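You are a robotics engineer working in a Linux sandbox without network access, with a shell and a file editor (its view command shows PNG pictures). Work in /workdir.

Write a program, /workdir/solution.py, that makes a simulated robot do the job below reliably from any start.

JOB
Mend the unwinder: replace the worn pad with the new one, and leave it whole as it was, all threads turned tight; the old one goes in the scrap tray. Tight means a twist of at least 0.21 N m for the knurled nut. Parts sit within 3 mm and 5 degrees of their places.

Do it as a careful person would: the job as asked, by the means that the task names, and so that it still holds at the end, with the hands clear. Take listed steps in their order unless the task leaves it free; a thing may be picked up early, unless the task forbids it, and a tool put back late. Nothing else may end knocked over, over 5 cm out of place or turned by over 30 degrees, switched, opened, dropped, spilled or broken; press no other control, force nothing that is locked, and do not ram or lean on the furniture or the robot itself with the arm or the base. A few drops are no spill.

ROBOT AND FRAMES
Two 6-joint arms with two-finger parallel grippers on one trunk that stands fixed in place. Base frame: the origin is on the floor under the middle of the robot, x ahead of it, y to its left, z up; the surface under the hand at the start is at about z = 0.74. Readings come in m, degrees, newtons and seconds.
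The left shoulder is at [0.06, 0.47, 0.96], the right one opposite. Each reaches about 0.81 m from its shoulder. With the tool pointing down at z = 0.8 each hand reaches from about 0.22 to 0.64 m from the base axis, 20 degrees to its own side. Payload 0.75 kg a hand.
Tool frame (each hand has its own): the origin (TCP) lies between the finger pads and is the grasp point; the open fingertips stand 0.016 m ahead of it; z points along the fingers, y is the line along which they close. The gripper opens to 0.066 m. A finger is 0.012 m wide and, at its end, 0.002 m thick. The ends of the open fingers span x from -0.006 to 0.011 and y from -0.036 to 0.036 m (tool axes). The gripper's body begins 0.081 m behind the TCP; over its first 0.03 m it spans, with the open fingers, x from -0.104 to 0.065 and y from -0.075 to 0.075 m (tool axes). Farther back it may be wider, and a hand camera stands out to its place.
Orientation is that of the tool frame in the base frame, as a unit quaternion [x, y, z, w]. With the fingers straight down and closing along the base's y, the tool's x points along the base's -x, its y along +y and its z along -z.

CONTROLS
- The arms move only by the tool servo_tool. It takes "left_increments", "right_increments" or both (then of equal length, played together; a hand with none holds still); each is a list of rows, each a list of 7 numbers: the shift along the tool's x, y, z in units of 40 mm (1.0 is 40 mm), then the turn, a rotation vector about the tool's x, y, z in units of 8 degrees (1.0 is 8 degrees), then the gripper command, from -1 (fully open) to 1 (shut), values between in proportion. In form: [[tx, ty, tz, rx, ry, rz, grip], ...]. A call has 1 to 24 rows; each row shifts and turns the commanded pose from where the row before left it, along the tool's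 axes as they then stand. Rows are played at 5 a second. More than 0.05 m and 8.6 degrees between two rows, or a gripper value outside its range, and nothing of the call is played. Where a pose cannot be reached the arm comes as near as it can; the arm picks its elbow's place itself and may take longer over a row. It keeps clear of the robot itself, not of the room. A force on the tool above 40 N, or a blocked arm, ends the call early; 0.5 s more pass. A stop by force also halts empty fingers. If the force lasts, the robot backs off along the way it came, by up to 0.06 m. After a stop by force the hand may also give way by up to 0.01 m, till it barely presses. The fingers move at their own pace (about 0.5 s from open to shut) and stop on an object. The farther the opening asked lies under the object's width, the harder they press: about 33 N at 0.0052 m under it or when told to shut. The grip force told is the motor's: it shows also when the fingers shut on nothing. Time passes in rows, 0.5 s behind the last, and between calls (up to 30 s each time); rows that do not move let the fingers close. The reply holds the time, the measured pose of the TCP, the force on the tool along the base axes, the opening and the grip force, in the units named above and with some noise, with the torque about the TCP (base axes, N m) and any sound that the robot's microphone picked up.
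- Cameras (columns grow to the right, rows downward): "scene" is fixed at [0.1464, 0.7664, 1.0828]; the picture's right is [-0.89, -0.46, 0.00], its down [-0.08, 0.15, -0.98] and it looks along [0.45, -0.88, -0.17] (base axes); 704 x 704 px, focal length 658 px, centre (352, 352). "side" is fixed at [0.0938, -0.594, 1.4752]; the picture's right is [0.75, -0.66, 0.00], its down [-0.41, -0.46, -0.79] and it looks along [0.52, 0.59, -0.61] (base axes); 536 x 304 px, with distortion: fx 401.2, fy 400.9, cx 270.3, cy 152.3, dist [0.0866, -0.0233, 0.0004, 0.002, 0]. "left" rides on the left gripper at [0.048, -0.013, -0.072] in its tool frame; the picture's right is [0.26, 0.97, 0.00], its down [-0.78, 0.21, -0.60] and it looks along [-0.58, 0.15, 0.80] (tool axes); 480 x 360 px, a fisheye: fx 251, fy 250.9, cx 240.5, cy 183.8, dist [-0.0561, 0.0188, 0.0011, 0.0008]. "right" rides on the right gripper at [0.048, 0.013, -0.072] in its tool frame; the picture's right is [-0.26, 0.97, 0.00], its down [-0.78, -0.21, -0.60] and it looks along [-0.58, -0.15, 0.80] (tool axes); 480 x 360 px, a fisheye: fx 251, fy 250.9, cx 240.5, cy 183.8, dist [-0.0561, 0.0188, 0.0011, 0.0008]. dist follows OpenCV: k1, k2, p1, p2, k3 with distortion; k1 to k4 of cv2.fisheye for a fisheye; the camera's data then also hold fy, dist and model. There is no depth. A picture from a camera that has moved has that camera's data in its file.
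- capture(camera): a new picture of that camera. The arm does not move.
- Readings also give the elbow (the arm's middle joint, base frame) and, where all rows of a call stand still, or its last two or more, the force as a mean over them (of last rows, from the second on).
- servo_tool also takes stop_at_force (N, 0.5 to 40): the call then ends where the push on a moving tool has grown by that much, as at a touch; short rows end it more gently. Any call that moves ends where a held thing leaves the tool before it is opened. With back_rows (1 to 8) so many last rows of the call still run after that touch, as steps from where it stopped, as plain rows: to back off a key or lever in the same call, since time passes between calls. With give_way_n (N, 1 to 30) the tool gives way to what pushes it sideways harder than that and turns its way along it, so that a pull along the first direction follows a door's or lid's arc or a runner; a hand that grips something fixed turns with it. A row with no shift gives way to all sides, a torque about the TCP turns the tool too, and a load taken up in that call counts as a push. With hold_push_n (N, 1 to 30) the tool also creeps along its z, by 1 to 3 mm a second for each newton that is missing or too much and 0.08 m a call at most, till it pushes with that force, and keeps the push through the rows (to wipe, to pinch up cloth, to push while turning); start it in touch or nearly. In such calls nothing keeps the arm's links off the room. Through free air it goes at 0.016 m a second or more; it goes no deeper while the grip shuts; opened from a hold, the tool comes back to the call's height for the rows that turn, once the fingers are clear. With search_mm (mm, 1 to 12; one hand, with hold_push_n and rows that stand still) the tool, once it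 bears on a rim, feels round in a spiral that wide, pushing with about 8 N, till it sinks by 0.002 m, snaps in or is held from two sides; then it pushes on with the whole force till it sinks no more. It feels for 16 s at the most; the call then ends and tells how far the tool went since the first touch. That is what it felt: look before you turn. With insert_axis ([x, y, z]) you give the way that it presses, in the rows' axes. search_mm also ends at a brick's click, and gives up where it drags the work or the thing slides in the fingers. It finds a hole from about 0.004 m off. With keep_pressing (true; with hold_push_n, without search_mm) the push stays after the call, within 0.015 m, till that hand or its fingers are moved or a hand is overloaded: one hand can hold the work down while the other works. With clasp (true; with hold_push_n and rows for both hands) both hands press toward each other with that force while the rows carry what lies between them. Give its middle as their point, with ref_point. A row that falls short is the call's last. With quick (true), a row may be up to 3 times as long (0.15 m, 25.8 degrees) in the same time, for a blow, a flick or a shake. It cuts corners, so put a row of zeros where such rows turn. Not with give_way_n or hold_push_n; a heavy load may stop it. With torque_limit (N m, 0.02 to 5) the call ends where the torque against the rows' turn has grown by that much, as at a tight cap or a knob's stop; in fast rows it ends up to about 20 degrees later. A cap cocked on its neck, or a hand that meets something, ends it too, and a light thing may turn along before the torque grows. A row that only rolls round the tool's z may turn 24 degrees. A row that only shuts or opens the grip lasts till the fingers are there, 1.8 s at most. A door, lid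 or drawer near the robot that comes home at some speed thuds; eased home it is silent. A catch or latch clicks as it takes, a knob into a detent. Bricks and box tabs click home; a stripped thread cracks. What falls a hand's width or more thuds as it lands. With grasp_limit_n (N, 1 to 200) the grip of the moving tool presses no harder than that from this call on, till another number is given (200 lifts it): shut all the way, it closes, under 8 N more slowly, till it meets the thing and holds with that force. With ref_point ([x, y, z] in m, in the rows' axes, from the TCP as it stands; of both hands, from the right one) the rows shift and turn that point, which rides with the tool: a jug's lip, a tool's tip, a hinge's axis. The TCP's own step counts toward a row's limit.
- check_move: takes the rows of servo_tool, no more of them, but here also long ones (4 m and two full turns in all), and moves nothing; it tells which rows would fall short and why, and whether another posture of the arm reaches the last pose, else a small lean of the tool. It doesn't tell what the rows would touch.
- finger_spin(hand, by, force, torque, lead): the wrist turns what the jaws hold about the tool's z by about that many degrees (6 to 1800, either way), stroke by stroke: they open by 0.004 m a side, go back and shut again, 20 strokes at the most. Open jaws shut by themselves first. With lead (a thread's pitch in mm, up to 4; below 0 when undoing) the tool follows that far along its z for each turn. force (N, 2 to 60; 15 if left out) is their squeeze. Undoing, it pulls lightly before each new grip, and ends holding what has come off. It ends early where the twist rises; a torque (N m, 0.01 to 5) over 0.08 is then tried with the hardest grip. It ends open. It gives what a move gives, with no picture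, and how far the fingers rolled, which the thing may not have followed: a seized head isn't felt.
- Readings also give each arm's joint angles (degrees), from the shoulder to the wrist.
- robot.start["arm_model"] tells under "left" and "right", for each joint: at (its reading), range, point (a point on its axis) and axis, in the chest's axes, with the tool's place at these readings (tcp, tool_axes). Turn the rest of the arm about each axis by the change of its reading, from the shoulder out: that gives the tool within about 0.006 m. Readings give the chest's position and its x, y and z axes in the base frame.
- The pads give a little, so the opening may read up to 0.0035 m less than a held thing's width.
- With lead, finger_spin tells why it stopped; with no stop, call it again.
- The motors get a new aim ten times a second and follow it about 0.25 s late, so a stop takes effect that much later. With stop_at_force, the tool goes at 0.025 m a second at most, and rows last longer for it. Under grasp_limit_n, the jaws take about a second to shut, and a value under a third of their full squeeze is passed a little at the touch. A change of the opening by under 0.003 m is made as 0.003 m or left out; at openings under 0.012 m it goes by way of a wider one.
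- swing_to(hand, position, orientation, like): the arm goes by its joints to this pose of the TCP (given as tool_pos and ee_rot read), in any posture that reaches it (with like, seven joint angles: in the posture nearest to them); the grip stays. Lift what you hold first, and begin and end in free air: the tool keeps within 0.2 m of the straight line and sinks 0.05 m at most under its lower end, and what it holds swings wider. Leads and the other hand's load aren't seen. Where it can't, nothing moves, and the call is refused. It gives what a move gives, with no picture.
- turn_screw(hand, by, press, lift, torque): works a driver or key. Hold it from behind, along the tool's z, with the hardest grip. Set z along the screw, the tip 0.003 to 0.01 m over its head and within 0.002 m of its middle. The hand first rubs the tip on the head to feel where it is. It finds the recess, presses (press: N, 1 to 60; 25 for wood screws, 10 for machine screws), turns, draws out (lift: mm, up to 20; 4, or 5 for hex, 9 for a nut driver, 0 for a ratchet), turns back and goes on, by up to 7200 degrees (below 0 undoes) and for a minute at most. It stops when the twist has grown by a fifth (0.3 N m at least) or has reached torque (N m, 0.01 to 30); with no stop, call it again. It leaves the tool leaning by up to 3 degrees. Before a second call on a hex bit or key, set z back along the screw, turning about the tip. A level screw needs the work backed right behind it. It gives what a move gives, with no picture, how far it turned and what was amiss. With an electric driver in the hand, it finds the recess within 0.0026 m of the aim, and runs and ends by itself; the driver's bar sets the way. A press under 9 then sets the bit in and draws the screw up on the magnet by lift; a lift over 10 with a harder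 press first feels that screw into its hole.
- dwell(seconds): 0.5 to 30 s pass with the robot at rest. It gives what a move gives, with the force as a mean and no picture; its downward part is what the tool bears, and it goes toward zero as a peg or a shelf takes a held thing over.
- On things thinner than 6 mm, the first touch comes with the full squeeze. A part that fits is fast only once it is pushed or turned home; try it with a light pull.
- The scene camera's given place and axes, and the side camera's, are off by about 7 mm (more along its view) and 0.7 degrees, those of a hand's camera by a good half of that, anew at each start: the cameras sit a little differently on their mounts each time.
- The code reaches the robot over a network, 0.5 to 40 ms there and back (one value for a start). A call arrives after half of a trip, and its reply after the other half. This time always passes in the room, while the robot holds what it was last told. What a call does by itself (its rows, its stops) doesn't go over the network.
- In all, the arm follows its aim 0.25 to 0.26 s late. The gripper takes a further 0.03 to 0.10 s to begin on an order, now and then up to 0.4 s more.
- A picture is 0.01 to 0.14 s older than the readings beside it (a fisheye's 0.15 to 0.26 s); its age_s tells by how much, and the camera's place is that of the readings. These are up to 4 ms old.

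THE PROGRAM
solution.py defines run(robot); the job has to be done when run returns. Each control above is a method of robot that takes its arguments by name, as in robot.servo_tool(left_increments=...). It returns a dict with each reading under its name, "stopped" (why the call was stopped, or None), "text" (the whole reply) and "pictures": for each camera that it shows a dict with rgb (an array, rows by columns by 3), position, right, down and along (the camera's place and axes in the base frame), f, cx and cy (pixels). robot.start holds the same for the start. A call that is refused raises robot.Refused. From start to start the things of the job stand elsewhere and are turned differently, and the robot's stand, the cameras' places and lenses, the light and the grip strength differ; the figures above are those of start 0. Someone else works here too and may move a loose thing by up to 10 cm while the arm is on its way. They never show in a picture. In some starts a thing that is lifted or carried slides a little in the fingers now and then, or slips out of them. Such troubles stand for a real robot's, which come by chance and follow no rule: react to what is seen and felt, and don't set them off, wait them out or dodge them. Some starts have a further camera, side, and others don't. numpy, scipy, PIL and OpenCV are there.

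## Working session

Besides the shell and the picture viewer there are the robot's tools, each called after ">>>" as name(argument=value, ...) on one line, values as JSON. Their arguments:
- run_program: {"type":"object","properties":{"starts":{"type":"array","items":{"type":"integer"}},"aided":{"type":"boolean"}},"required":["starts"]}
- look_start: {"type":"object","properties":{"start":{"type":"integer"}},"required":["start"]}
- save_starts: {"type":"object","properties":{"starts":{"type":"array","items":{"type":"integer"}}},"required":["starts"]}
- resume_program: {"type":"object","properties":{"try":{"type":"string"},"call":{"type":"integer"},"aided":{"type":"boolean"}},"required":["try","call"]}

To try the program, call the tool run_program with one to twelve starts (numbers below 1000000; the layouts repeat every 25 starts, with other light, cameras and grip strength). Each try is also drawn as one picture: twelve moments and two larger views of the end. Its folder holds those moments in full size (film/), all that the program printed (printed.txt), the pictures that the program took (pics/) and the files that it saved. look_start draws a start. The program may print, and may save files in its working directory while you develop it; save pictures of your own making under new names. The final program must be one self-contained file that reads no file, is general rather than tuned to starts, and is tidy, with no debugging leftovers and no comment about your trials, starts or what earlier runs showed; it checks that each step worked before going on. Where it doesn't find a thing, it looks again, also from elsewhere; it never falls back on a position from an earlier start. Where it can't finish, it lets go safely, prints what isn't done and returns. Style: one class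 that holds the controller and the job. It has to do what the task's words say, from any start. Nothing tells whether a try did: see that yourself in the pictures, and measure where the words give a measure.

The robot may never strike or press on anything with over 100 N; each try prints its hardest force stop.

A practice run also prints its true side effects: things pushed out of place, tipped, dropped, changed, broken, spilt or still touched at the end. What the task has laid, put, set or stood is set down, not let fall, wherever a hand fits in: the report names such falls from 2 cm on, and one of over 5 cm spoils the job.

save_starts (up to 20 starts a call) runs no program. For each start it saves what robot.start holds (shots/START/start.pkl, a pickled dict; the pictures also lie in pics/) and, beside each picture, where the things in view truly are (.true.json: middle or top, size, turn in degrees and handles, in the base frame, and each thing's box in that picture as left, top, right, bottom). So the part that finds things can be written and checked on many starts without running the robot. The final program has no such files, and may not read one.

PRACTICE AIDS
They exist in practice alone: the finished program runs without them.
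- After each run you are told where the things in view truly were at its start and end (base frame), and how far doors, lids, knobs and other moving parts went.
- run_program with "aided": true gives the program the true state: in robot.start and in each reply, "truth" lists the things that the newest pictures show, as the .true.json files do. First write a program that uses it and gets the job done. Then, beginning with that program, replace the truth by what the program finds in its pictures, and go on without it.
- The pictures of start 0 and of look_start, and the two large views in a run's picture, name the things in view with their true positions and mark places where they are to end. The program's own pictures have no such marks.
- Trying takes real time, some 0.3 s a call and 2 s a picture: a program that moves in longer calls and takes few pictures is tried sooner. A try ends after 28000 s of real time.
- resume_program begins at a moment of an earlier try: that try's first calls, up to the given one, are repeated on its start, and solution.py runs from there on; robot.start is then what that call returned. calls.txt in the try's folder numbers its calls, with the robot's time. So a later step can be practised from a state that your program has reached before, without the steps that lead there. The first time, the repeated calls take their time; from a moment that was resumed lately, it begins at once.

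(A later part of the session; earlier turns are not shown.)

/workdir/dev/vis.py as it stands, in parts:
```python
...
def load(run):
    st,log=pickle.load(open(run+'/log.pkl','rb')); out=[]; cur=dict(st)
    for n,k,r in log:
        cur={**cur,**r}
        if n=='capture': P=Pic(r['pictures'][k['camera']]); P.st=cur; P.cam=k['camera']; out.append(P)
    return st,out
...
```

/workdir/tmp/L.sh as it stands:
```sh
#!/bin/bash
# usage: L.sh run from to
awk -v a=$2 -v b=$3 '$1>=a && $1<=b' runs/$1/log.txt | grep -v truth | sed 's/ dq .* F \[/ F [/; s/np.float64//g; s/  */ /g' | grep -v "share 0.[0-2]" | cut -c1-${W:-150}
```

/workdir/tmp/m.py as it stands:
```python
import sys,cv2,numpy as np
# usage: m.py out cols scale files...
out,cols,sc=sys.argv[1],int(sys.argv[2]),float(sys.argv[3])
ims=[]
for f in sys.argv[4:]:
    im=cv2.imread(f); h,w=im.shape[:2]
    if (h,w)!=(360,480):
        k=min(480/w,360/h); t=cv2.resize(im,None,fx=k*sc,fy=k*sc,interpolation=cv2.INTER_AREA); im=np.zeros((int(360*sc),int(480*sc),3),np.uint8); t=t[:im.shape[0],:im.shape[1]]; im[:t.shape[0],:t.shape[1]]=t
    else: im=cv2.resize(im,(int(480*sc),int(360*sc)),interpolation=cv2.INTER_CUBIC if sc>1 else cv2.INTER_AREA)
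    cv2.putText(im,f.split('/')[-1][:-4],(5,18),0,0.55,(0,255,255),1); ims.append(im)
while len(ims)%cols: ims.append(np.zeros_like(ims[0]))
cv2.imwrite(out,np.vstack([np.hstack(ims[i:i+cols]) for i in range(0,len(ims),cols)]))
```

>>> run_program(starts=[0,1,2,3,4,6])

```text
start 0: the program ran to its end; ended at 792 s after 626 calls; force stops 0; side effects: none; picture: runs/018_start0/film.png
truly, at the start (base frame, m): new pad middle [0.441, 0.047, 0.745], turned -116.0 degrees; reel plate middle [0.522, 0.099, 0.794], turned -84.0 degrees; bonding tape reel middle [0.522, 0.099, 0.797], turned -84.0 degrees; reel cheek middle [0.522, 0.099, 0.816], turned -84.0 degrees; knurled nut middle [0.522, 0.099, 0.832], turned -84.0 degrees; scrap tray top [0.578, -0.247, 0.743], turned -84.0 degrees
truly, at the end (base frame, m): new pad middle [0.441, 0.047, 0.745], turned -116.0 degrees; reel plate middle [0.451, 0.501, 0.752], turned -41.0 degrees; bonding tape reel middle [0.429, 0.624, 0.751], turned -22.0 degrees; reel cheek middle [0.495, 0.25, 0.748], turned -72.0 degrees; knurled nut middle [0.408, 0.157, 0.747], turned 152.0 degrees; worn pad middle [0.616, -0.276, 0.748], turned -146.0 degrees; scrap tray top [0.605, -0.257, 0.743], turned -86.0 degrees; scrap tray middle [0.605, -0.257, 0.751], turned -86.0 degrees
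Stopped: the worn pad could not be brought to its place. Not done: scrap the worn pad, fit the new pad, fit the plate, fit the reel, fit the cheek, fit the nut, screw the nut on, tighten the nut.

start 1: the program ran to its end; ended at 289 s after 277 calls; force stops 0; side effects: none; picture: runs/018_start1/film.png
truly, at the start (base frame, m): new pad middle [0.478, 0.11, 0.745], turned -148.0 degrees; reel plate middle [0.497, -0.066, 0.794], turned -105.0 degrees; bonding tape reel middle [0.497, -0.066, 0.797], turned -105.0 degrees; reel cheek middle [0.497, -0.066, 0.816], turned -105.0 degrees; knurled nut middle [0.497, -0.066, 0.832], turned -105.0 degrees; scrap tray top [0.427, -0.409, 0.743], turned -105.0 degrees; scrap tray middle [0.427, -0.409, 0.751], turned -105.0 degrees; leaflet middle [0.689, -0.22, 0.873], turned -97.0 degrees
truly, at the end (base frame, m): new pad middle [0.478, 0.11, 0.745], turned -148.0 degrees; reel plate middle [0.497, -0.066, 0.794], turned -105.0 degrees; bonding tape reel middle [0.497, -0.066, 0.797], turned -105.0 degrees; reel cheek middle [0.497, -0.066, 0.816], turned -105.0 degrees; knurled nut middle [0.497, -0.066, 0.834], turned 146.0 degrees; scrap tray top [0.427, -0.409, 0.743], turned -105.0 degrees; scrap tray middle [0.427, -0.409, 0.751], turned -105.0 degrees; leaflet middle [0.689, -0.22, 0.873], turned -97.0 degrees
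Stopped: the nut is out of reach. Not done: take off the nut, take off the cheek, take off the reel, take off the plate, scrap the worn pad, fit the new pad, fit the plate, fit the reel, fit the cheek, fit the nut, screw the nut on, tighten the nut.

start 2: the program ran to its end; ended at 833 s after 694 calls; force stops 0; side effects: none; picture: runs/018_start2/film.png
truly, at the start (base frame, m): new pad middle [0.399, 0.029, 0.745], turned -37.0 degrees; reel plate middle [0.494, 0.123, 0.794], turned -84.0 degrees; bonding tape reel middle [0.494, 0.123, 0.797], turned -84.0 degrees; reel cheek middle [0.494, 0.123, 0.816], turned -84.0 degrees; knurled nut middle [0.494, 0.123, 0.832], turned -84.0 degrees; worn pad middle [0.494, 0.123, 0.777], turned -84.0 degrees; scrap tray top [0.553, -0.223, 0.743], turned -84.0 degrees; scrap tray middle [0.553, -0.223, 0.751], turned -84.0 degrees
truly, at the end (base frame, m): new pad middle [0.494, 0.122, 0.777], turned -25.0 degrees; reel plate middle [0.495, 0.122, 0.794], turned -85.0 degrees; bonding tape reel middle [0.495, 0.122, 0.797], turned -85.0 degrees; reel cheek middle [0.494, 0.122, 0.816], turned -88.0 degrees; knurled nut middle [0.494, 0.123, 0.832], turned 10.0 degrees; worn pad middle [0.55, -0.211, 0.748], turned -136.0 degrees; scrap tray top [0.555, -0.222, 0.743], turned -84.0 degrees; scrap tray middle [0.555, -0.222, 0.751], turned -84.0 degrees
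The unwinder is mended.

start 3: the program ran to its end; ended at 765 s after 615 calls; force stops 0; side effects: none; picture: runs/018_start3/film.png
truly, at the start (base frame, m): new pad middle [0.396, 0.279, 0.745], turned 96.0 degrees; reel plate middle [0.542, 0.14, 0.794], turned -78.0 degrees; bonding tape reel middle [0.542, 0.14, 0.797], turned -78.0 degrees; reel cheek middle [0.542, 0.14, 0.816], turned -78.0 degrees; knurled nut middle [0.542, 0.14, 0.832], turned -78.0 degrees; scrap tray top [0.637, -0.197, 0.743], turned -78.0 degrees
truly, at the end (base frame, m): new pad middle [0.396, 0.279, 0.745], turned 96.0 degrees; reel plate middle [0.475, 0.396, 0.752], turned -53.0 degrees; bonding tape reel middle [0.505, 0.274, 0.751], turned -67.0 degrees; reel cheek middle [0.313, 0.143, 0.748], turned -96.0 degrees; knurled nut middle [0.414, 0.122, 0.747], turned 28.0 degrees; worn pad middle [0.42, -0.061, 0.745], turned -117.0 degrees; scrap tray top [0.659, -0.201, 0.743], turned -79.0 degrees
Stopped: the worn pad could not be brought to its place. Not done: scrap the worn pad, fit the new pad, fit the plate, fit the reel, fit the cheek, fit the nut, screw the nut on, tighten the nut.

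start 4: the program ran to its end; ended at 773 s after 619 calls; force stops 1, the hardest at 44 N; side effects: none; picture: runs/018_start4/film.png
truly, at the start (base frame, m): new pad middle [0.592, 0.196, 0.745], turned 101.0 degrees; reel plate middle [0.496, 0.142, 0.794], turned -82.0 degrees; bonding tape reel middle [0.496, 0.142, 0.797], turned -82.0 degrees; reel cheek middle [0.496, 0.142, 0.816], turned -82.0 degrees; knurled nut middle [0.496, 0.142, 0.832], turned -82.0 degrees; worn pad middle [0.496, 0.142, 0.777], turned -82.0 degrees; scrap tray top [0.567, -0.202, 0.743], turned -82.0 degrees; scrap tray middle [0.567, -0.202, 0.751], turned -82.0 degrees; leaflet middle [0.742, 0.292, 0.873], turned -85.0 degrees
truly, at the end (base frame, m): new pad middle [0.575, 0.275, 0.745], turned 98.0 degrees; reel plate middle [0.332, 0.346, 0.752], turned -69.0 degrees; bonding tape reel middle [0.288, 0.224, 0.751], turned -92.0 degrees; reel cheek middle [0.379, 0.563, 0.748], turned -28.0 degrees; knurled nut middle [0.41, 0.442, 0.747], turned 71.0 degrees; worn pad middle [0.573, -0.194, 0.748], turned -135.0 degrees; scrap tray top [0.576, -0.2, 0.743], turned -81.0 degrees; scrap tray middle [0.576, -0.2, 0.751], turned -81.0 degrees
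Stopped: the new pad could not be brought to its place. Not done: fit the new pad, fit the plate, fit the reel, fit the cheek, fit the nut, screw the nut on, tighten the nut.

start 6: the program ran to its end; ended at 901 s after 748 calls; force stops 0; side effects: none; picture: runs/018_start6/film.png
truly, at the start (base frame, m): new pad middle [0.493, 0.293, 0.745], turned 38.0 degrees; reel plate middle [0.416, 0.246, 0.794], turned -59.0 degrees; bonding tape reel middle [0.416, 0.246, 0.797], turned -59.0 degrees; reel cheek middle [0.416, 0.246, 0.816], turned -59.0 degrees; knurled nut middle [0.416, 0.246, 0.832], turned -59.0 degrees; scrap tray top [0.612, -0.044, 0.743], turned -59.0 degrees; leaflet middle [0.676, 0.471, 0.873], turned -55.0 degrees; scrap tray middle [0.612, -0.044, 0.751], turned -59.0 degrees
truly, at the end (base frame, m): new pad middle [0.416, 0.246, 0.777], turned 43.0 degrees; reel plate middle [0.416, 0.246, 0.794], turned -59.0 degrees; bonding tape reel middle [0.417, 0.246, 0.797], turned -61.0 degrees; reel cheek middle [0.416, 0.246, 0.816], turned -64.0 degrees; knurled nut middle [0.416, 0.246, 0.832], turned 21.0 degrees; worn pad middle [0.598, -0.058, 0.748], turned -47.0 degrees; scrap tray top [0.608, -0.048, 0.743], turned -59.0 degrees; leaflet middle [0.676, 0.471, 0.873], turned -55.0 degrees
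The unwinder is mended.
```

```bash
cd /workdir; for r in 0 3; do echo == $r; grep -E ">>|<<|LOST|stopped" runs/018_start$r/log.txt | grep -vE "grip_nut|height_on" | sed 's/np.float64//g; s/  */ /g' | cut -c1-110 | awk '/move worn/{f=1} f' | head -70; done
```

```text
== 0
298 >> move worn pad right g t=380
298 >> pull_off worn pad t=380
304 >> close_on left worn pad [518.58 98.29 771.83] -0.6807172079240874 0.20943951023931956 t=390
311 << close_on True
312 << pull_off None
312 >> park left t=401
312 >> free_spot left worn pad True t=401
312 << free_spot [340. 10. 740.]
313 >> check_load left t=404
315 << check_load True
315 >> set_down left [341.41 7.83 759.87] t=405
324 << set_down True
326 << park True
328 >> pick_up right worn pad t=423
328 >> plan_grasp right worn pad [342.27 7.46 741.19] t=423
328 << plan_grasp ((1.036818779134627), 0.20943951023931956)
335 >> close_on right worn pad [342.37 4.94 739.76] 1.036818779134627 0.20943951023931956 t=432
342 << close_on True
343 << pick_up None
343 >> scrap right t=443
343 >> find_tray right t=443
363 << find_tray None
363 >> check_load right t=467
365 << check_load False
366 >> set_down right [ 591.47 -262.67 752.13] t=472
376 << set_down False
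376 << scrap False
376 >> scrap right t=486
376 >> find_tray right t=486
396 << find_tray None
396 >> check_load right t=507
398 << check_load False
399 >> set_down right [ 592.44 -260.38 752.93] t=512
410 << set_down False
410 << scrap False
410 >> scrap right t=527
410 >> find_tray right t=527
430 << find_tray None
430 >> check_load right t=548
432 << check_load False
433 >> set_down right [ 596.64 -262.95 756.11] t=553
443 << set_down False
443 << scrap False
443 >> scrap right t=567
443 >> find_tray right t=567
463 << find_tray None
463 >> check_load right t=588
465 << check_load True
466 >> set_down right [ 601.18 -264.95 754.1 ] t=593
476 << set_down False
476 << scrap False
476 >> scrap right t=607
476 >> find_tray right t=607
496 << find_tray None
496 >> check_load right t=628
498 << check_load True
499 >> set_down right [ 606.72 -265.6 754.54] t=633
509 << set_down False
509 << scrap False
509 >> scrap right t=647
509 >> find_tray right t=647
529 << find_tray None
529 >> check_load right t=668
531 << check_load True
532 >> set_down right [ 606.6 -262.91 756.24] t=674
542 << set_down False
542 << scrap False
542 >> scrap right t=687
542 >> find_tray right t=687
562 << find_tray None
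== 3
247 >> move worn pad right g t=310
247 >> pull_off worn pad t=310
254 >> close_on left worn pad [541.86 145.14 772.4 ] -0.5931310253912261 0.20943951023931956 t=320
265 << close_on True
266 << pull_off None
266 >> park left t=334
266 >> free_spot left worn pad True t=334
266 << free_spot [360. 10. 740.]
267 >> check_load left t=337
269 << check_load True
269 >> set_down left [359.44 10.23 758.8 ] t=338
278 << set_down True
280 << park True
282 >> pick_up right worn pad t=356
282 >> plan_grasp right worn pad [364.15 3.31 739.9 ] t=356
282 << plan_grasp ((0.9996329541748307), 0.20943951023931956)
289 >> close_on right worn pad [362.41 -0.19 739.34] 0.9996329541748307 0.20943951023931956 t=366
296 << close_on True
297 << pick_up None
297 >> scrap right t=377
297 >> find_tray right t=377
317 << find_tray None
317 >> check_load right t=400
319 << check_load True
320 >> set_down right [ 652.1 -205.77 754.12] t=406
330 << set_down False
330 << scrap False
330 >> scrap right t=419
330 >> find_tray right t=419
350 << find_tray None
350 >> check_load right t=440
352 << check_load True
353 >> set_down right [ 652.74 -209.07 753.22] t=446
363 << set_down False
363 << scrap False
363 >> scrap right t=459
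363 >> find_tray right t=459
383 << find_tray None
383 >> check_load right t=480
385 << check_load True
386 >> set_down right [ 654.56 -210.09 753.97] t=485
395 << set_down False
395 << scrap False
395 >> scrap right t=498
395 >> find_tray right t=498
415 << find_tray None
415 >> check_load right t=518
417 << check_load True
418 >> set_down right [ 654.68 -209.16 754.22] t=524
430 << set_down False
430 << scrap False
430 >> scrap right t=540
430 >> find_tray right t=540
450 << find_tray None
450 >> check_load right t=560
452 << check_load True
453 >> set_down right [ 657.54 -210.3 753.99] t=566
463 << set_down False
463 << scrap False
463 >> scrap right t=579
463 >> find_tray right t=579
483 << find_tray None
483 >> check_load right t=600
485 << check_load True
486 >> set_down right [ 659.22 -211.45 754.17] t=606
496 << set_down False
496 << scrap False
496 >> scrap right t=619
496 >> find_tray right t=619
516 << find_tray None
```

View /workdir/runs/018_start3/film.png

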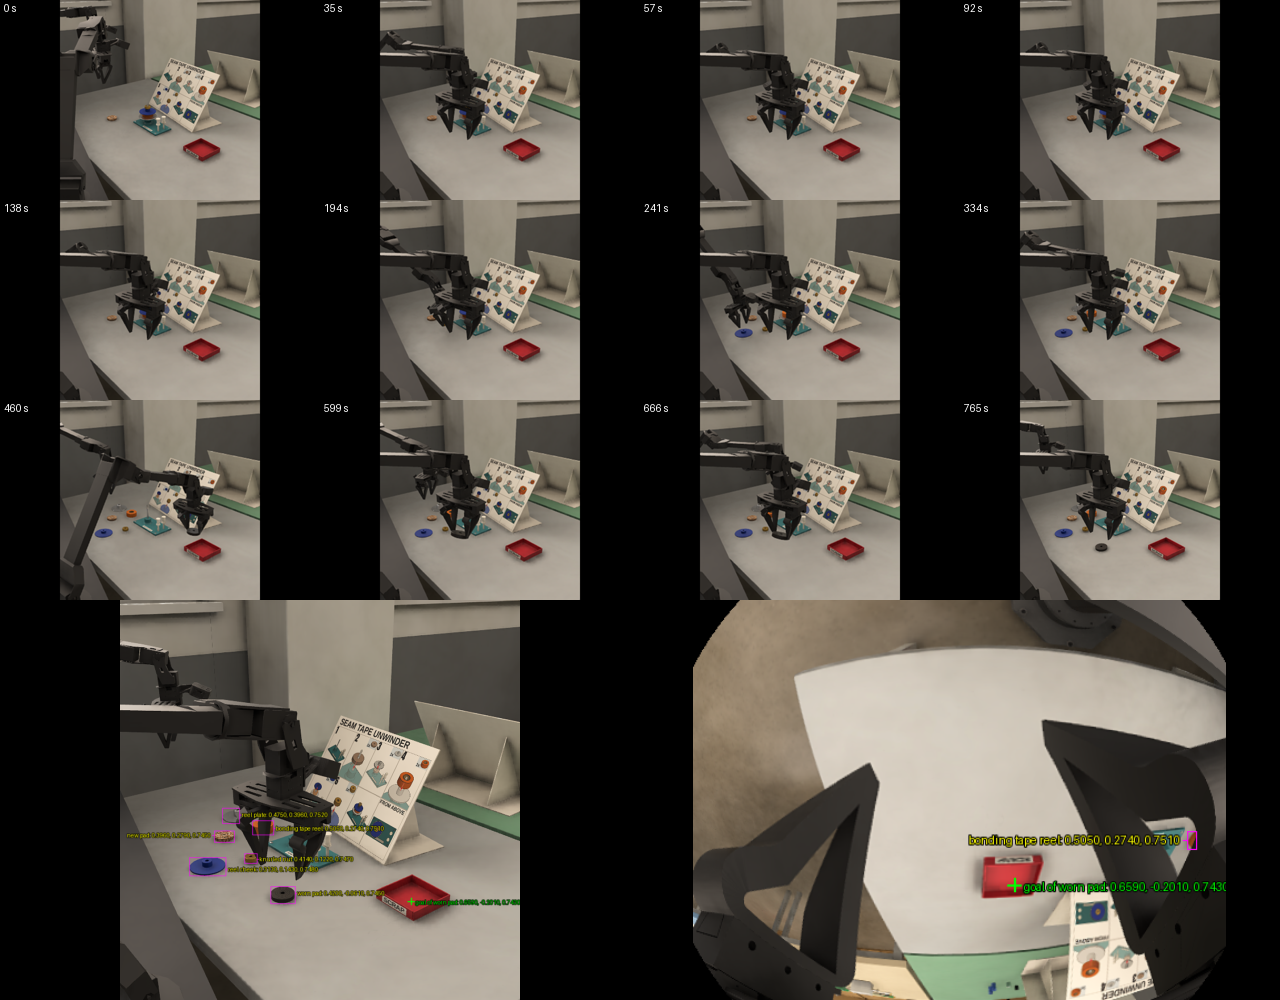

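```bash
cd /workdir; W=170 tmp/L.sh 018_start3 297 332; W=170 tmp/L.sh 018_start0 363 377;  grep -n "scrap right" runs/018_start[246]/log.txt | head -20
```

```text
297 glide r [363.31 1.71 888. ] err [-1.42 0.23 -0.73] [-0.4 0.11 -0.12] F [1.7, 1.6, -6.2]
297 << pick_up None
297 >> scrap right t=377
297 >> find_tray right t=377
298 glide r [ 551.3 -239.46 900. ] err [-0.06 2.11 -5.36] [ 0.66 0.46 -0.03] F [-11.1, -4.8, -1.3]
301 glide r [ 551.24 -237.35 920. ] err [-0.28 -0.38 2.34] [ 0.09 -0.13 -0.05] F [4.5, 1.3, -5.3]
302 glide r [ 300. -370. 1000.] err [ 0.48 -0.42 3.06] [ 0.28 -1.34 0.46] F [6.1, 3.0, 0.5]
303 glide l [508.69 167.5 930. ] err [ 0.5 -0.6 -8.91] [0.55 1.01 0.03] F [-11.4, 8.9, -3.2]
306 glide l [522.7 172.66 930. ] err [-0.52 -1.55 0.33] [ 0.04 0.16 -0.01] F [-14.4, 8.8, -3.4]
309 glide l [536.57 283.67 930. ] err [-0.23 0.7 -0.78] [-0.28 -0.2 -0.19] F [14.9, -6.5, -0.4]
312 glide l [425.57 300.53 930. ] err [ 0.02 -0.78 3.5 ] [-0.31 -0.43 0.05] F [9.3, -3.7, -0.8]
315 glide l [353.71 173.55 930. ] err [ 1.05 0.86 -2.51] [0.48 0.31 0.05] F [-5.8, 6.6, -0.4]
317 fit v317_0.jpg spot_tray n 81 share 0.81 p [ 652.23 -205.92 731.02] moved [-0.63 2.94 -8.98] [ 0.15 -0.18 -1.94]
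317 << find_tray None
317 >> check_load right t=400
319 fit v319_0.jpg fit_part n 77 share 0.96 p [ 296.76 -372.7 983.87] moved [ 1.35 0.74 -1. ] [ 0.01 0.03 -0. ]
319 << check_load True
320 glide r [ 652.1 -205.77 888. ] err [ -0.04 -0.22 -14.38] [ 1.21 -1.72 -0.28] F [5.0, 2.0, 2.1]
320 >> set_down right [ 652.1 -205.77 754.12] t=406
321 glide r [ 652.1 -205.77 784.12] err [-0.89 -1.29 3.03] [-0.1 -0.38 0.23] F [-1.5, 0.0, 1.9]
322 glide r [ 652.1 -205.77 770.12] err [-3.2 -1.09 -1.36] [-0.02 0.55 -0.15] F [-17.1, -7.0, 2.0]
323 settle True calls 2 err [2.3 0.84 2.41] [ 0.37 -0.93 -0.06]
324 press p [ 650.2 -205.5 764.33] moved [-4.2 -0.57 -8.2 ] lag [-3.73 -0.39 -2.12] F [-9.5, -4.4, -0.2]
325 press p [ 650.06 -205.51 763.51] moved [-0.14 -0.01 -0.82] lag [-3.41 -0.24 3.15] F [-17.5, -7.0, 0.9]
326 feel False to [ 652.1 -205.77 742.12] short [-4.38 -1.06 19.33]
327 press p [ 649.6 -205.5 761.6] moved [1.88 1.33 0.16] lag [0.42 0.98 6.6 ] F [-17.1, -6.9, 3.0]
328 press p [ 651.82 -205.06 761.81] moved [2.23 0.44 0.2 ] lag [ 1.18 1.07 13.25] F [-1.4, -0.6, 5.3]
329 feel False to [ 652.1 -205.77 742.12] short [-0.18 0.81 19.61]
330 glide r [ 651.93 -204.96 888. ] err [-0.71 -0.14 5.41] [ 1.16 -2.16 -0.02] F [17.9, 7.9, -1.8]
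330 << set_down False
330 << scrap False
330 >> scrap right t=419
330 >> find_tray right t=419
331 glide r [ 560.9 -246.65 900. ] err [-1.82 -1.43 -4.5 ] [-0.18 -0.12 0.26] F [3.7, 1.9, -4.4]
363 fit v363_0.jpg spot_tray n 78 share 0.78 p [ 591.19 -267.43 730.32] moved [ 3.61 3.28 -9.68] [-1.28 0.7 -0.18]
363 << find_tray None
363 >> check_load right t=467
365 fit v365_0.jpg fit_part n 31 share 0.36 p [ 299.57 -376.29 980.12] moved [ 1.8 1.23 -3.57] [ 1.16 -0.76 -0.13]
365 << check_load False
366 glide r [ 591.47 -262.67 888. ] err [ -2.44 -0.7 -10.57] [-0.66 1.69 -0.22] F [-12.8, -4.5, -1.4]
366 >> set_down right [ 591.47 -262.67 752.13] t=472
367 glide r [ 591.47 -262.67 782.13] err [2.9 2.03 1.55] [ 0.21 -0.49 0.11] F [2.1, 1.0, 3.6]
368 glide r [ 591.47 -262.67 768.13] err [-0.27 0.38 -0.05] [ 0.18 -0.31 0.06] F [1.7, 0.5, 3.2]
368 settle True calls 1 err [-0.27 0.38 -0.05] [ 0.18 -0.31 0.06]
369 press p [ 591.85 -261.39 765.46] moved [ 0.64 0.9 -2.62] lag [0.59 0.98 2.97] F [-8.2, -2.1, 5.1]
370 press p [ 592.48 -259.38 761.42] moved [ 0.63 2.01 -4.05] lag [1.17 3.07 4.51] F [1.0, 1.7, 6.5]
371 press p [ 593.17 -259.02 761.01] moved [ 0.7 0.36 -0.4 ] lag [1.81 3.5 9.7 ] F [-4.3, -0.9, 12.1]
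372 feel False to [ 591.47 -262.67 740.13] short [ 0.9 3.13 21.19]
373 press p [ 594.14 -258.56 761.17] moved [ 1.77 0.97 -0.16] lag [1.99 1.76 5.14] F [-9.5, -2.0, 8.7]
374 press p [ 595.4 -258.61 761.01] moved [ 1.26 -0.05 -0.17] lag [ 3.47 2.49 10.27] F [-7.8, -1.7, 14.2]
375 feel False to [ 591.47 -262.67 740.13] short [ 4. 4.14 21.06]
376 glide r [ 595.48 -258.53 888. ] err [-1.56 -1.76 -5.4 ] [-0.19 0.25 -0.28] F [2.2, 0.8, -6.2]
376 << set_down False
376 << scrap False
376 >> scrap right t=486
376 >> find_tray right t=486
377 glide r [ 497.76 -303.07 900. ] err [1.33 0.91 4.45] [ 0.42 -0.91 -0.04] F [11.3, 4.3, -1.8]
runs/018_start2/log.txt:379:281 >> scrap right t=361
runs/018_start4/log.txt:625:461 >> scrap right t=587
runs/018_start4/log.txt:659:496 >> scrap right t=630
runs/018_start6/log.txt:387:281 >> scrap right t=364
```

```bash
cd /workdir; for r in 1 4; do echo == $r; grep -E ">>|<<|LOST|stopped" runs/018_start$r/log.txt | sed 's/np.float64//g; s/  */ /g' | cut -c1-210 | awk -v r=$r '(r==1)||/move new pad/{f=1} f' | grep -v ">> \(height\|grip\|plan\)" | head -75; done
```

```text
== 1
0 >> survey t=0
33 << survey None
33 >> unscrew t=43
43 << height_on_spindle 0.08454990998244771
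47 << grip_nut 0.085
52 << height_on_spindle 0.08812303129320775
57 << grip_nut 0.08812303129320775
62 << height_on_spindle 0.08746118957198623
67 << grip_nut 0.08746118957198623
72 << height_on_spindle None
77 << grip_nut 0.0885028562386529
82 << height_on_spindle None
87 << grip_nut 0.08954452290531956
92 << height_on_spindle None
97 << grip_nut 0.09058618957198622
102 << height_on_spindle None
107 << grip_nut 0.09162785623865288
112 << height_on_spindle 0.08682370168381581
117 << grip_nut 0.08682370168381581
122 << height_on_spindle None
127 << grip_nut 0.08786536835048248
132 << height_on_spindle None
137 << grip_nut 0.08890703501714914
141 << unscrew None
141 >> move nut right g t=148
141 >> pull_off nut t=148
148 >> close_on right nut [494.75 -66.45 831.95] 0.748190586258483 0.20943951023931956 t=159
154 << close_on True
159 >> unscrew 0.09125 t=171
171 << height_on_spindle 0.08540539759104238
174 << grip_nut 0.08540539759104238
179 << height_on_spindle 0.08870286145571293
184 << grip_nut 0.08870286145571293
189 << height_on_spindle None
194 << grip_nut 0.0897445281223796
199 << height_on_spindle 0.08807064600555481
204 << grip_nut 0.08807064600555481
209 << height_on_spindle None
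214 << grip_nut 0.08911231267222147
219 << height_on_spindle None
224 << grip_nut 0.09015397933888813
229 << height_on_spindle None
234 << grip_nut 0.0911956460055548
239 << height_on_spindle None
244 << grip_nut 0.09223731267222146
248 << unscrew None
248 << pull_off None
248 >> pull_off nut t=256
254 >> close_on right nut [494.68 -66.44 832.03] 0.7482798757629373 0.20943951023931956 t=265
259 << close_on True
262 LOST stopped in row 6 (right hand): the held thing left the tool; the commanded pose is now the measured one | clock: 274.0 / left_tool_pos: [0.3071, 0.3758, 1.0005] / left_ee_rot: [0.222, 0.975, 0.01, 0.02
262 >> recover nut t=274
264 >> is_seated nut t=277
266 << height_on_spindle None
266 << is_seated False
268 >> search nut t=279
274 << search None
274 << recover None
274 >> pick_up right nut t=284
274 << plan_grasp None
== 4
522 >> move new pad left g t=660
524 >> pick_up left new pad t=667
524 << plan_grasp ((-0.47722186878595835), 0.20943951023931956)
531 << pick_up None
531 >> pick_up left new pad t=674
531 << plan_grasp ((-0.48015820959840505), 0.20943951023931956)
536 << pick_up None
536 >> pick_up left new pad t=679
536 << plan_grasp ((-0.3638551793818597), 0.20943951023931956)
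543 << pick_up None
543 >> pick_up left new pad t=686
543 << plan_grasp ((-0.3655342011081721), 0.20943951023931956)
551 << pick_up None
551 >> pick_up left new pad t=695
551 << plan_grasp ((-0.36577887624088484), 0.20943951023931956)
559 << pick_up None
559 >> pick_up left new pad t=704
559 << plan_grasp ((-0.36562831405076784), 0.20943951023931956)
567 << pick_up None
567 >> pick_up left new pad t=713
567 << plan_grasp ((-0.36580826541558603), 0.20943951023931956)
575 << pick_up None
575 >> pick_up left new pad t=721
575 << plan_grasp ((-0.36551257562506617), 0.20943951023931956)
583 << pick_up None
583 >> pick_up left new pad t=730
583 << plan_grasp ((-0.36572788558681496), 0.20943951023931956)
591 << pick_up None
591 >> pick_up left new pad t=739
591 << plan_grasp ((-0.3650081818513323), 0.20943951023931956)
599 << pick_up None
599 >> pick_up left new pad t=747
599 << plan_grasp ((-0.3655502102153839), 0.20943951023931956)
607 << pick_up None
607 >> pick_up left new pad t=756
607 << plan_grasp ((-0.36604304642425806), 0.20943951023931956)
615 << pick_up None
```

```bash
cd /workdir; W=200 tmp/L.sh 018_start1 33 75 | grep -v glide;  W=170 tmp/L.sh 018_start4 524 552; ls runs/018_start4/v5[2-5]*; grep stopped runs/018_start4/log.txt | cut -c1-300
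```

```text
33 fit v033_0.jpg <genexpr> n 207 share 0.91 p [494.04 -67.14 740.02] moved [1.34 0.64 0.95] [-0.1 -0.05 -0.16]
33 calib unw [494.14 -67.01 739.89] -104.5 (array([-0.8 , -0.88, 0.98, 2.12, 1.51, -0.22]), array([ 51.83, -12.92, -70.06])) (array([-0.29, -0.59, 0.86, 0.57, 1.11, -1.29]), array([ 48.47, 12.88, -69.
33 fit v033_0.jpg fit_part n 58 share 0.60 p [560.52 -18.58 744.2 ] moved [-1.62 -1.57 4.2 ] [-0.19 0.03 0. ]
33 fit v033_0.jpg fit_part n 33 share 0.34 p [789.57 -10.07 731.61] moved [-4.17 -1.47 -8.39] [ 0.03 -0.06 -0. ]
33 fit v033_0.jpg fit_part n 36 share 0.38 p [ 757.75 -322.75 738.32] moved [ 1.21 2.66 -1.68] [ 0.03 0.04 -0. ]
33 fit v030_0.jpg fit_part n 48 share 0.50 p [641.39 56.06 746.59] moved [1.25 1.07 6.59] [ 0.17 -0.13 -0. ]
33 fit v030_0.jpg fit_part n 38 share 0.40 p [516.99 -48.46 739.37] moved [ 1.65 4.55 -0.63] [-0.1 0.12 -0. ]
33 fit v030_0.jpg fit_part n 70 share 0.73 p [693.19 94.56 741.43] moved [-0.95 4.77 1.43] [-0.16 0.46 -0. ]
33 fit v030_0.jpg fit_part n 71 share 0.74 p [695.08 97.95 740.07] moved [ 0.95 -0.24 0.07] [-0.22 0.35 -0. ]
33 fit v027_0.jpg spot_tray n 64 share 0.83 p [ 425.88 -415.34 738.85] moved [ -8.26 -12.33 -1.15] [ 0.13 -0. -4.56]
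33 << survey None
33 CHECKPOINT survey ()
33 >> unscrew t=43
34 jaws right p [462.48 -96.04 884.24] z [ 5.5 4.92 -56.82] q [43.24 38.8 65.93 -0.76 66.92 0.78] F [-9.0, -9.6, 0.0] T [0.2, -0.1, -0.01] op 0.0439 0.1
37 settle True calls 2 err [-1.13 -0.35 0.37] [0.03 0.17 0.04]
39 fit v039_0.jpg sight_spindle n 73 share 0.99 p [494.75 -66.45 739.45] moved [ 0.62 0.56 -0.44] [-0.11 0.24 -0.02]
39 >> grip_nut 0.085 -2.6179938779914944 t=49
40 jaws right p [493.43 -66.79 870.25] z [ -0.2 0.07 -57.3 ] q [43.16 62.52 23.22 -0.4 93.4 1.22] F [-0.7, 0.4, -1.2] T [0.1, -0.24, 0.02] op 0.0439 0.1
41 >> height_on_spindle nut 0.085 t=52
43 fit v043_0.jpg fit_part n 72 share 1.00 p [496.25 -64.61 828.65] moved [1.49 1.83 4.2 ] [-0.61 0.14 -0. ]
43 << height_on_spindle 0.08454990998244771
46 settle True calls 3 err [0.58 0.46 1.28] [ 0.19 -0.34 0.09]
47 jaws right p [494.3 -66.48 843.33] z [ 0.23 0.04 -57.3 ] q [ 43.23 61.74 29.91 -0.7 87.1 151.29] F [-13.4, -12.5, 1.1] T [0.26, -0.01, -0.07] op 0.029 32.8
47 << grip_nut 0.085
48 >> grip_nut 0.08604166666666667 -2.6179938779914944 t=62
49 jaws right p [493.94 -66.14 844.41] z [ 0.29 0.01 -57.3 ] q [ 43.31 61.68 29.82 -0.82 87.23 -148.19] F [-6.0, -5.6, -0.7] T [0.03, -0.11, 0.0] op 0.0439 0.1
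50 >> height_on_spindle nut 0.08604166666666667 t=64
52 fit v052_0.jpg fit_part n 69 share 0.96 p [494.6 -66.16 827.14] moved [-0.16 0.28 1.65] [ 1.35 0.98 -0. ]
52 << height_on_spindle 0.08812303129320775
56 settle False calls 4 err [-0.59 1.3 2.27] [ 0.07 -0.15 -33.27]
57 jaws right p [494.33 -66.04 847.82] z [ 0.29 -0.01 -57.3 ] q [ 43.29 61.87 28.79 -0.81 88.08 -175.28] F [16.7, 15.1, 1.1] T [-0.03, 0.35, 0.03] op 0.0288 32.5
57 << grip_nut 0.08812303129320775
58 >> grip_nut 0.08916469795987442 -2.6179938779914944 t=73
59 jaws right p [493.08 -65.42 845.81] z [ 0.23 -0.15 -57.3 ] q [ 43.44 61.89 29.14 -0.88 87.85 -175.38] F [14.4, 14.4, -0.5] T [-0.11, 0.21, 0.02] op 0.0439 0.1
60 >> height_on_spindle nut 0.08916469795987442 t=75
62 fit v062_0.jpg fit_part n 64 share 0.89 p [496.2 -65.99 828.91] moved [1.45 0.45 0.3 ] [-0.56 0.03 -0. ]
62 << height_on_spindle 0.08746118957198623
66 settle False calls 4 err [0.06 1.84 6.02] [ 0.49 -0.3 -33.22]
67 jaws right p [494.99 -65.6 850.91] z [ 0.52 0.23 -57.29] q [ 43.28 61.62 28.7 -0.8 88.09 -175.34] F [-13.8, -14.2, 0.3] T [0.3, -0.06, 0.01] op 0.0288 33.0
67 << grip_nut 0.08746118957198623
68 >> grip_nut 0.0885028562386529 -2.6179938779914944 t=82
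69 jaws right p [492.22 -65.02 841.78] z [ 0.46 -0.39 -57.29] q [ 43.64 61.74 30.2 -1.22 86.94 -175.33] F [12.3, 11.1, -1.1] T [-0.21, 0.12, 0.0] op 0.0439 0.0
70 >> height_on_spindle nut 0.0885028562386529 t=84
72 fit v072_0.jpg fit_part n 69 share 0.96 p [496.41 -66.28 828.99] moved [1.66 0.16 1.04] [-0.63 -0.13 0. ]
72 << height_on_spindle None
524 glide r [ 300. -370. 1000.] err [0.58 0.02 2.03] [ 0.39 -1.78 0.12] F [6.5, 4.0, 1.0]
524 >> pick_up left new pad t=667
524 >> plan_grasp left new pad [587.54 197.32 741.33] t=667
524 << plan_grasp ((-0.47722186878595835), 0.20943951023931956)
525 jaws left p [506.54 148.33 930.52] z [ 0.19 -0.22 -57.3 ] q [35.72 43.92 47.49 -0.08 87.4 30.78] F [-12.9, 8.4, -2.1] T [-0.03, -0.17, -0.01] op 0.0655 0.1
526 glide l [588.61 196.76 888. ] err [-2.05 1.46 -2.57] [ 0.02 0.7 -0.03] F [-5.4, 1.3, 1.3]
528 fit v528_0.jpg fit_part n 83 share 0.86 p [587.05 195.6 740.06] moved [-0.08 1.09 0.06] [-0.03 0.06 0. ]
529 glide l [588.13 195.05 803.59] err [ 1.4 -1.28 3.51] [ 0.12 -0.51 0.1 ] F [2.1, -0.6, 3.6]
531 << pick_up None
531 >> pick_up left new pad t=674
531 >> plan_grasp left new pad [587.05 195.6 740.06] t=674
531 << plan_grasp ((-0.48015820959840505), 0.20943951023931956)
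532 jaws left p [589.49 193.79 807.09] z [ 11.1 -5.34 -55.96] q [27.67 51.69 57.8 -0.7 57.19 -1.8 ] F [1.8, -0.4, 3.0] T [0.01, 0.2, -0.02] op 0.0655 0.0
533 glide l [589.49 193.79 888. ] err [ 0.04 -0.24 -5.27] [ 0.18 0.52 -0.06] F [3.7, -1.8, -5.5]
534 glide l [588.13 195.05 888. ] err [-0.68 -0.14 0.71] [-0.19 0.28 -0.11] F [18.1, -9.6, -1.6]
536 fit v536_0.jpg fit_part n 73 share 0.91 p [570.18 275.82 739.94] moved [-2.87 -0.59 -0.06] [ 0.06 0.07 -0. ]
536 << pick_up None
536 >> pick_up left new pad t=679
536 >> plan_grasp left new pad [570.18 275.82 739.94] t=679
536 << plan_grasp ((-0.3638551793818597), 0.20943951023931956)
537 jaws left p [587.47 194.87 889.04] z [ 10.31 -5.75 -56.07] q [27.41 46.32 51.87 0.21 69.04 -2.73] F [18.5, -9.5, -0.6] T [0.08, 0.05, 0.0] op 0.0655 0.1
538 glide l [571.31 275.39 888. ] err [ 1.35 -0.03 1.23] [-0.16 -0.76 0.08] F [13.8, -5.9, -2.1]
540 fit v540_0.jpg fit_part n 85 share 0.89 p [570.48 274.72 740.12] moved [0.7 0.51 0.12] [0. 0.01 0. ]
541 glide l [571.61 274.29 803.64] err [0.04 1.24 2.76] [ 0.04 0.13 -0.11] F [-0.2, 0.0, 3.4]
543 fit v543_0.jpg fit_part n 32 share 0.33 p [562.73 278.54 739.86] moved [-1.35 0.61 -0.14] [ 0.15 -0.08 0. ]
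543 << pick_up None
543 >> pick_up left new pad t=686
543 >> plan_grasp left new pad [570.48 274.72 740.12] t=686
543 << plan_grasp ((-0.3655342011081721), 0.20943951023931956)
544 jaws left p [571.44 275.54 805.9 ] z [ 10.96 -4.22 -56.08] q [20.78 41.9 76.97 -0.11 48.37 -2.62] F [-2.7, 0.1, 1.5] T [0.0, 0.13, 0.03] op 0.0655 0.1
545 glide l [571.44 275.54 888. ] err [-1.17 0.2 -2.19] [ 0.01 0.05 -0.03] F [2.2, -0.8, -5.5]
546 glide l [571.61 274.29 888. ] err [ 0.32 -0.41 2.18] [-0.09 -0.01 0.14] F [-5.6, 2.5, -2.5]
548 fit v548_0.jpg fit_part n 85 share 0.89 p [570.51 274.57 740.11] moved [1.64 6.24 0.11] [0.06 0.07 0. ]
549 glide l [571.64 274.13 803.63] err [ 0.3 -0.66 0.36] [-0.17 -0.13 -0.28] F [0.8, -1.0, 3.4]
551 fit v551_0.jpg fit_part n 31 share 0.32 p [566.54 277.57 739.98] moved [ 1.22 -0.19 -0.02] [-0.11 0.04 -0. ]
551 fit v551_0.jpg fit_part n 33 share 0.34 p [569.44 269.61 739.89] moved [ 0.53 0.25 -0.11] [0.05 0.07 0. ]
551 << pick_up None
551 >> pick_up left new pad t=695
551 >> plan_grasp left new pad [570.51 274.57 740.11] t=695
551 << plan_grasp ((-0.36577887624088484), 0.20943951023931956)
552 jaws left p [571.98 273.45 803.91] z [ 11.25 -4.51 -56. ] q [20.91 42.11 77.05 0.09 47.69 -2.84] F [1.5, -0.1, 3.9] T [0.11, 0.15, -0.02] op 0.0655 0.0
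runs/018_start4/v522_0.jpg
runs/018_start4/v528_0.jpg
runs/018_start4/v536_0.jpg
runs/018_start4/v540_0.jpg
runs/018_start4/v543_0.jpg
runs/018_start4/v548_0.jpg
runs/018_start4/v551_0.jpg
runs/018_start4/v556_0.jpg
runs/018_start4/v559_0.jpg
493 servo_tool {} stopped stopped in row 2 (right hand): the force on the tool passed its limit at 44 N (the readings are from after the stop); the commanded pose is now the measured one | clock: 625.6 / right joints allow a turn about the tool's z of: [170.0, -170.0] / stops so far: 1, the hardest 
```

```bash
cd /workdir; python3 tmp/m.py tmp/a.png 3 0.5 runs/018_start1/v042_0.jpg runs/018_start1/v052_0.jpg runs/018_start1/v072_0.jpg runs/018_start1/v082_0.jpg runs/018_start4/v548_0.jpg runs/018_start4/v551_0.jpg; ls runs/018_start1/v0[4-8]*; ls runs/018_start1/pics | head -30
```

```text
runs/018_start1/v043_0.jpg
runs/018_start1/v052_0.jpg
runs/018_start1/v062_0.jpg
runs/018_start1/v072_0.jpg
runs/018_start1/v082_0.jpg
000_left.json
000_left.png
000_right.json
000_right.png
000_scene.json
000_scene.png
000_side.json
000_side.png
005_left.json
005_left.png
008_left.json
008_left.png
012_left.json
012_left.png
015_left.json
015_left.png
019_left.json
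019_left.png
025_right.json
025_right.png
029_right.json
029_right.png
033_right.json
033_right.png
036_right.json
036_right.png
040_right.json
040_right.png
047_right.json
047_right.png[ WARN:0@0.011] global loadsave.cpp:275 findDecoder imread_('runs/018_start1/v042_0.jpg'): can't open/read file: check file path/integrity
Traceback (most recent call last):
  File "/workdir/tmp/m.py", line 6, in <module>
    im=cv2.imread(f); h,w=im.shape[:2]
                          ^^^^^^^^
AttributeError: 'NoneType' object has no attribute 'shape'
```

```bash
cd /workdir; python3 tmp/m.py tmp/a.png 2 0.7 runs/018_start1/v030_0.jpg runs/018_start1/v033_0.jpg runs/018_start4/v548_0.jpg runs/018_start4/v551_0.jpg; grep "^33 " runs/018_start1/log.txt | cut -c1-130; W=200 tmp/L.sh 018_start4 478 500
```

```text
33   fit v033_0.jpg <genexpr> n 207 share 0.91 p [494.04 -67.14 740.02] moved [1.34 0.64 0.95] [-0.1  -0.05 -0.16]
33   calib unw [494.14 -67.01 739.89] -104.5 (array([-0.8 , -0.88,  0.98,  2.12,  1.51, -0.22]), array([ 51.83, -12.92, -70.06])) 
33   fit v033_0.jpg fit_part n 58 share 0.60 p [560.52 -18.58 744.2 ] moved [-1.62 -1.57  4.2 ] [-0.19  0.03  0.  ]
33   fit v033_0.jpg fit_part n 33 share 0.34 p [789.57 -10.07 731.61] moved [-4.17 -1.47 -8.39] [ 0.03 -0.06 -0.  ]
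33   fit v033_0.jpg fit_part n 36 share 0.38 p [ 757.75 -322.75  738.32] moved [ 1.21  2.66 -1.68] [ 0.03  0.04 -0.  ]
33   fit v033_0.jpg fit_part n 17 share 0.18 p [552.6  -24.84 741.89] moved [1.26 0.57 1.89] [-0.    0.03  0.  ]
33   fit v033_0.jpg fit_part n 18 share 0.19 p [ 772.41 -339.8   742.63] moved [1.48 0.01 2.63] [-0.01  0.04  0.  ]
33   fit v033_0.jpg fit_part n 10 share 0.12 p [ 630.01 -184.36  740.41] moved [0.67 3.05 0.41] [-0.02 -0.01 -0.  ]
33   fit v030_0.jpg fit_part n 48 share 0.50 p [641.39  56.06 746.59] moved [1.25 1.07 6.59] [ 0.17 -0.13 -0.  ]
33   fit v030_0.jpg fit_part n 38 share 0.40 p [516.99 -48.46 739.37] moved [ 1.65  4.55 -0.63] [-0.1   0.12 -0.  ]
33   fit v030_0.jpg fit_part n 70 share 0.73 p [693.19  94.56 741.43] moved [-0.95  4.77  1.43] [-0.16  0.46 -0.  ]
33   fit v030_0.jpg fit_part n 21 share 0.22 p [524.04 -57.4  741.52] moved [1.51 2.81 1.52] [-0.18  0.12 -0.  ]
33   fit v030_0.jpg fit_part n 71 share 0.74 p [695.08  97.95 740.07] moved [ 0.95 -0.24  0.07] [-0.22  0.35 -0.  ]
33   fit v027_0.jpg spot_tray n 64 share 0.83 p [ 425.88 -415.34  738.85] moved [ -8.26 -12.33  -1.15] [ 0.13 -0.   -4.56]
33 << survey None
33 CHECKPOINT survey ()
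33 >> unscrew t=43
479 glide l [305.21 172.36 930. ] err [-1.22 1.7 -5.97] [ 0.74 0.63 -0.02] F [-4.4, 6.5, -0.7]
481 fit v481_0.jpg spot_tray n 81 share 0.81 p [ 582.5 -222.02 728.7 ] moved [ 4.87 2.5 -11.3 ] [-2.01 0.98 -2.52]
481 << find_tray None
481 >> check_load right t=610
483 fit v483_0.jpg fit_part n 81 share 0.99 p [ 294.66 -373.86 983.11] moved [ 2.1 1.44 -0.44] [ 0.27 -1.16 0.06]
483 << check_load True
484 glide r [ 583.92 -221.08 888. ] err [-1.87 -0.78 -9.74] [-0.15 1.62 -0.43] F [-13.9, -6.4, -1.3]
484 >> set_down right [ 583.92 -221.08 751.79] t=614
485 glide r [ 583.92 -221.08 781.79] err [ 1.23 -2. -0.84] [-0.27 -0.05 0.33] F [-2.5, -1.4, 3.0]
486 glide r [ 583.92 -221.08 767.79] err [ 3.95 -0.09 11.66] [ 0.39 -0.89 -0.52] F [-8.5, -5.3, 13.8]
487 glide r [ 583.92 -221.08 767.79] err [ 7.7 2.09 11.49] [ 0.63 -1.58 -0.02] F [-13.1, -7.2, 21.8]
488 glide r [ 583.92 -221.08 767.79] err [ 7.62 2.28 11.25] [ 0.64 -2.04 0.59] F [8.7, 2.7, 26.2]
489 glide r [ 583.92 -221.08 767.79] err [ 7.47 2.25 11.18] [ 0.39 -2.07 1.03] F [3.5, 0.9, 29.2]
489 settle False calls 4 err [ 7.47 2.25 11.18] [ 0.39 -2.07 1.03]
490 press p [ 591.79 -218.84 779.17] moved [ 0.39 -0.01 0.19] lag [1.46 0.31 5.79] F [-7.9, -4.6, 28.1]
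491 press p [ 591.8 -218.89 778.65] moved [ 0.01 -0.05 -0.52] lag [ 2.53 0.58 10.87] F [3.1, -0.9, 38.0]
492 feel False to [ 583.92 -221.08 739.79] short [ 7.03 2.17 39.49]
493 servo_tool {} stopped stopped in row 2 (right hand): the force on the tool passed its limit at 44 N (the readings are from after the stop); the commanded pose is now the measured one | clock: 625.
493 press p [ 591.86 -219.04 779.98] moved [ 0.91 -0.13 0.7 ] lag [1.92 0.18 6.34] F [-6.1, -2.6, 4.0]
494 press p [ 593.24 -217.94 779.71] moved [ 1.38 1.1 -0.27] lag [ 4.3 1.59 11.71] F [3.3, 1.8, 14.7]
495 feel False to [ 583.92 -221.08 739.79] short [ 9.55 3.33 40.82]
496 glide r [ 593.48 -217.75 888. ] err [-0.64 -0.62 -1.45] [0.14 0.07 0.17] F [4.1, 2.3, -5.5]
496 << set_down False
496 << scrap False
496 >> scrap right t=630
496 >> find_tray right t=630
497 glide r [ 492.15 -264.88 900. ] err [-1.03 -0.69 4.87] [ 0.19 -0.66 0.17] F [11.2, 4.6, -1.9]
500 glide r [ 491.01 -265.59 920. ] err [-0.82 -0.68 -1.24] [-0.21 0.29 0.01] F [1.4, 0.5, -6.2]
```

View /workdir/tmp/a.png

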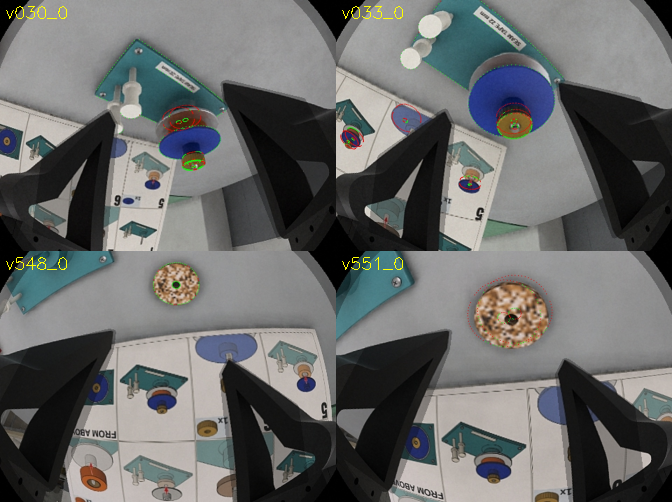

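```bash
cd /workdir; cat tmp/off.py; ls runs/018_start4/pics | wc -l; ls runs/018_start4/pics | tail -5; python3 -c "
import pickle;v=pickle.load(open('runs/018_start4/views.pkl','rb'));print(len(v),[x['n'] for x in v])"
```

```text
import glob,pickle,json,time,os
exec(''.join(open('/workdir/src/'+f).read() for f in ('a_head.py','d_parts.py','b_geom.py','c_vision.py','e_outline.py')))
np.set_printoptions(precision=2,suppress=True,linewidth=200)
def load_pic(f):
    j=json.load(open(f[:-4]+'.json')); j['rgb']=cv2.imread(f)[...,::-1]; return j
def load_views(run):
    V=pickle.load(open(run+'/views.pkl','rb')); F=[f for f in sorted(glob.glob(run+'/pics/*.png'),key=lambda f:int(os.path.basename(f).split('_')[0])) if f.endswith(('left.png','right.png')) and not os.path.basename(f).startswith('000_')]
    out={}
    for d,f in zip(V,F[len(F)-len(V):]):
        pic=load_pic(f); v=make_view(pic); v.p,v.R=d['p'],d['R']; v.d=d; v.rgb=pic['rgb']; v.file=f
        for side in(-1,1): blind_to(v,d['tool'][0]+((FINGER_HULL+[0,d['opening']/2,0])*[1,side,1])@d['tool'][1].T)
        out[d['n']]=v
    return out
def truth(v,name):
    t=[t for t in v.d['truth'] or [] if t['name']==name]; return t[0] if t else None
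def draw(v,items,scale=2):
    im=cv2.resize(np.ascontiguousarray(v.rgb[...,::-1]),None,fx=scale,fy=scale,interpolation=cv2.INTER_CUBIC)
    for ol,p,R in items:
        _,px,nr,ins=trace(v,ol,p,R)
        if not len(px): continue
        off,found=find_edges(v,px,nr,ins,2)
        for u,o,f in zip(px,off,found): cv2.circle(im,tuple(np.round((u+.5)*scale-.5).astype(int)),1,(0,255,0) if f and abs(o)<1 else (0,0,255),-1)
    return im
176
659_left.png
664_left.json
664_left.png
667_left.json
667_left.png
84 [4, 7, 10, 13, 16, 21, 24, 27, 30, 33, 38, 42, 51, 61, 71, 78, 88, 102, 109, 116, 123, 135, 151, 166, 180, 194, 208, 222, 235, 249, 262, 276, 292, 304, 311, 321, 334, 340, 352, 365, 371, 382, 395, 401, 413, 429, 443, 449, 452, 464, 469, 472, 475, 478, 481, 483, 499, 504, 507, 509, 522, 528, 531, 536, 540, 543, 548, 551, 556, 559, 564, 567, 572, 575, 580, 583, 588, 591, 596, 599, 604, 607, 612, 615]
```

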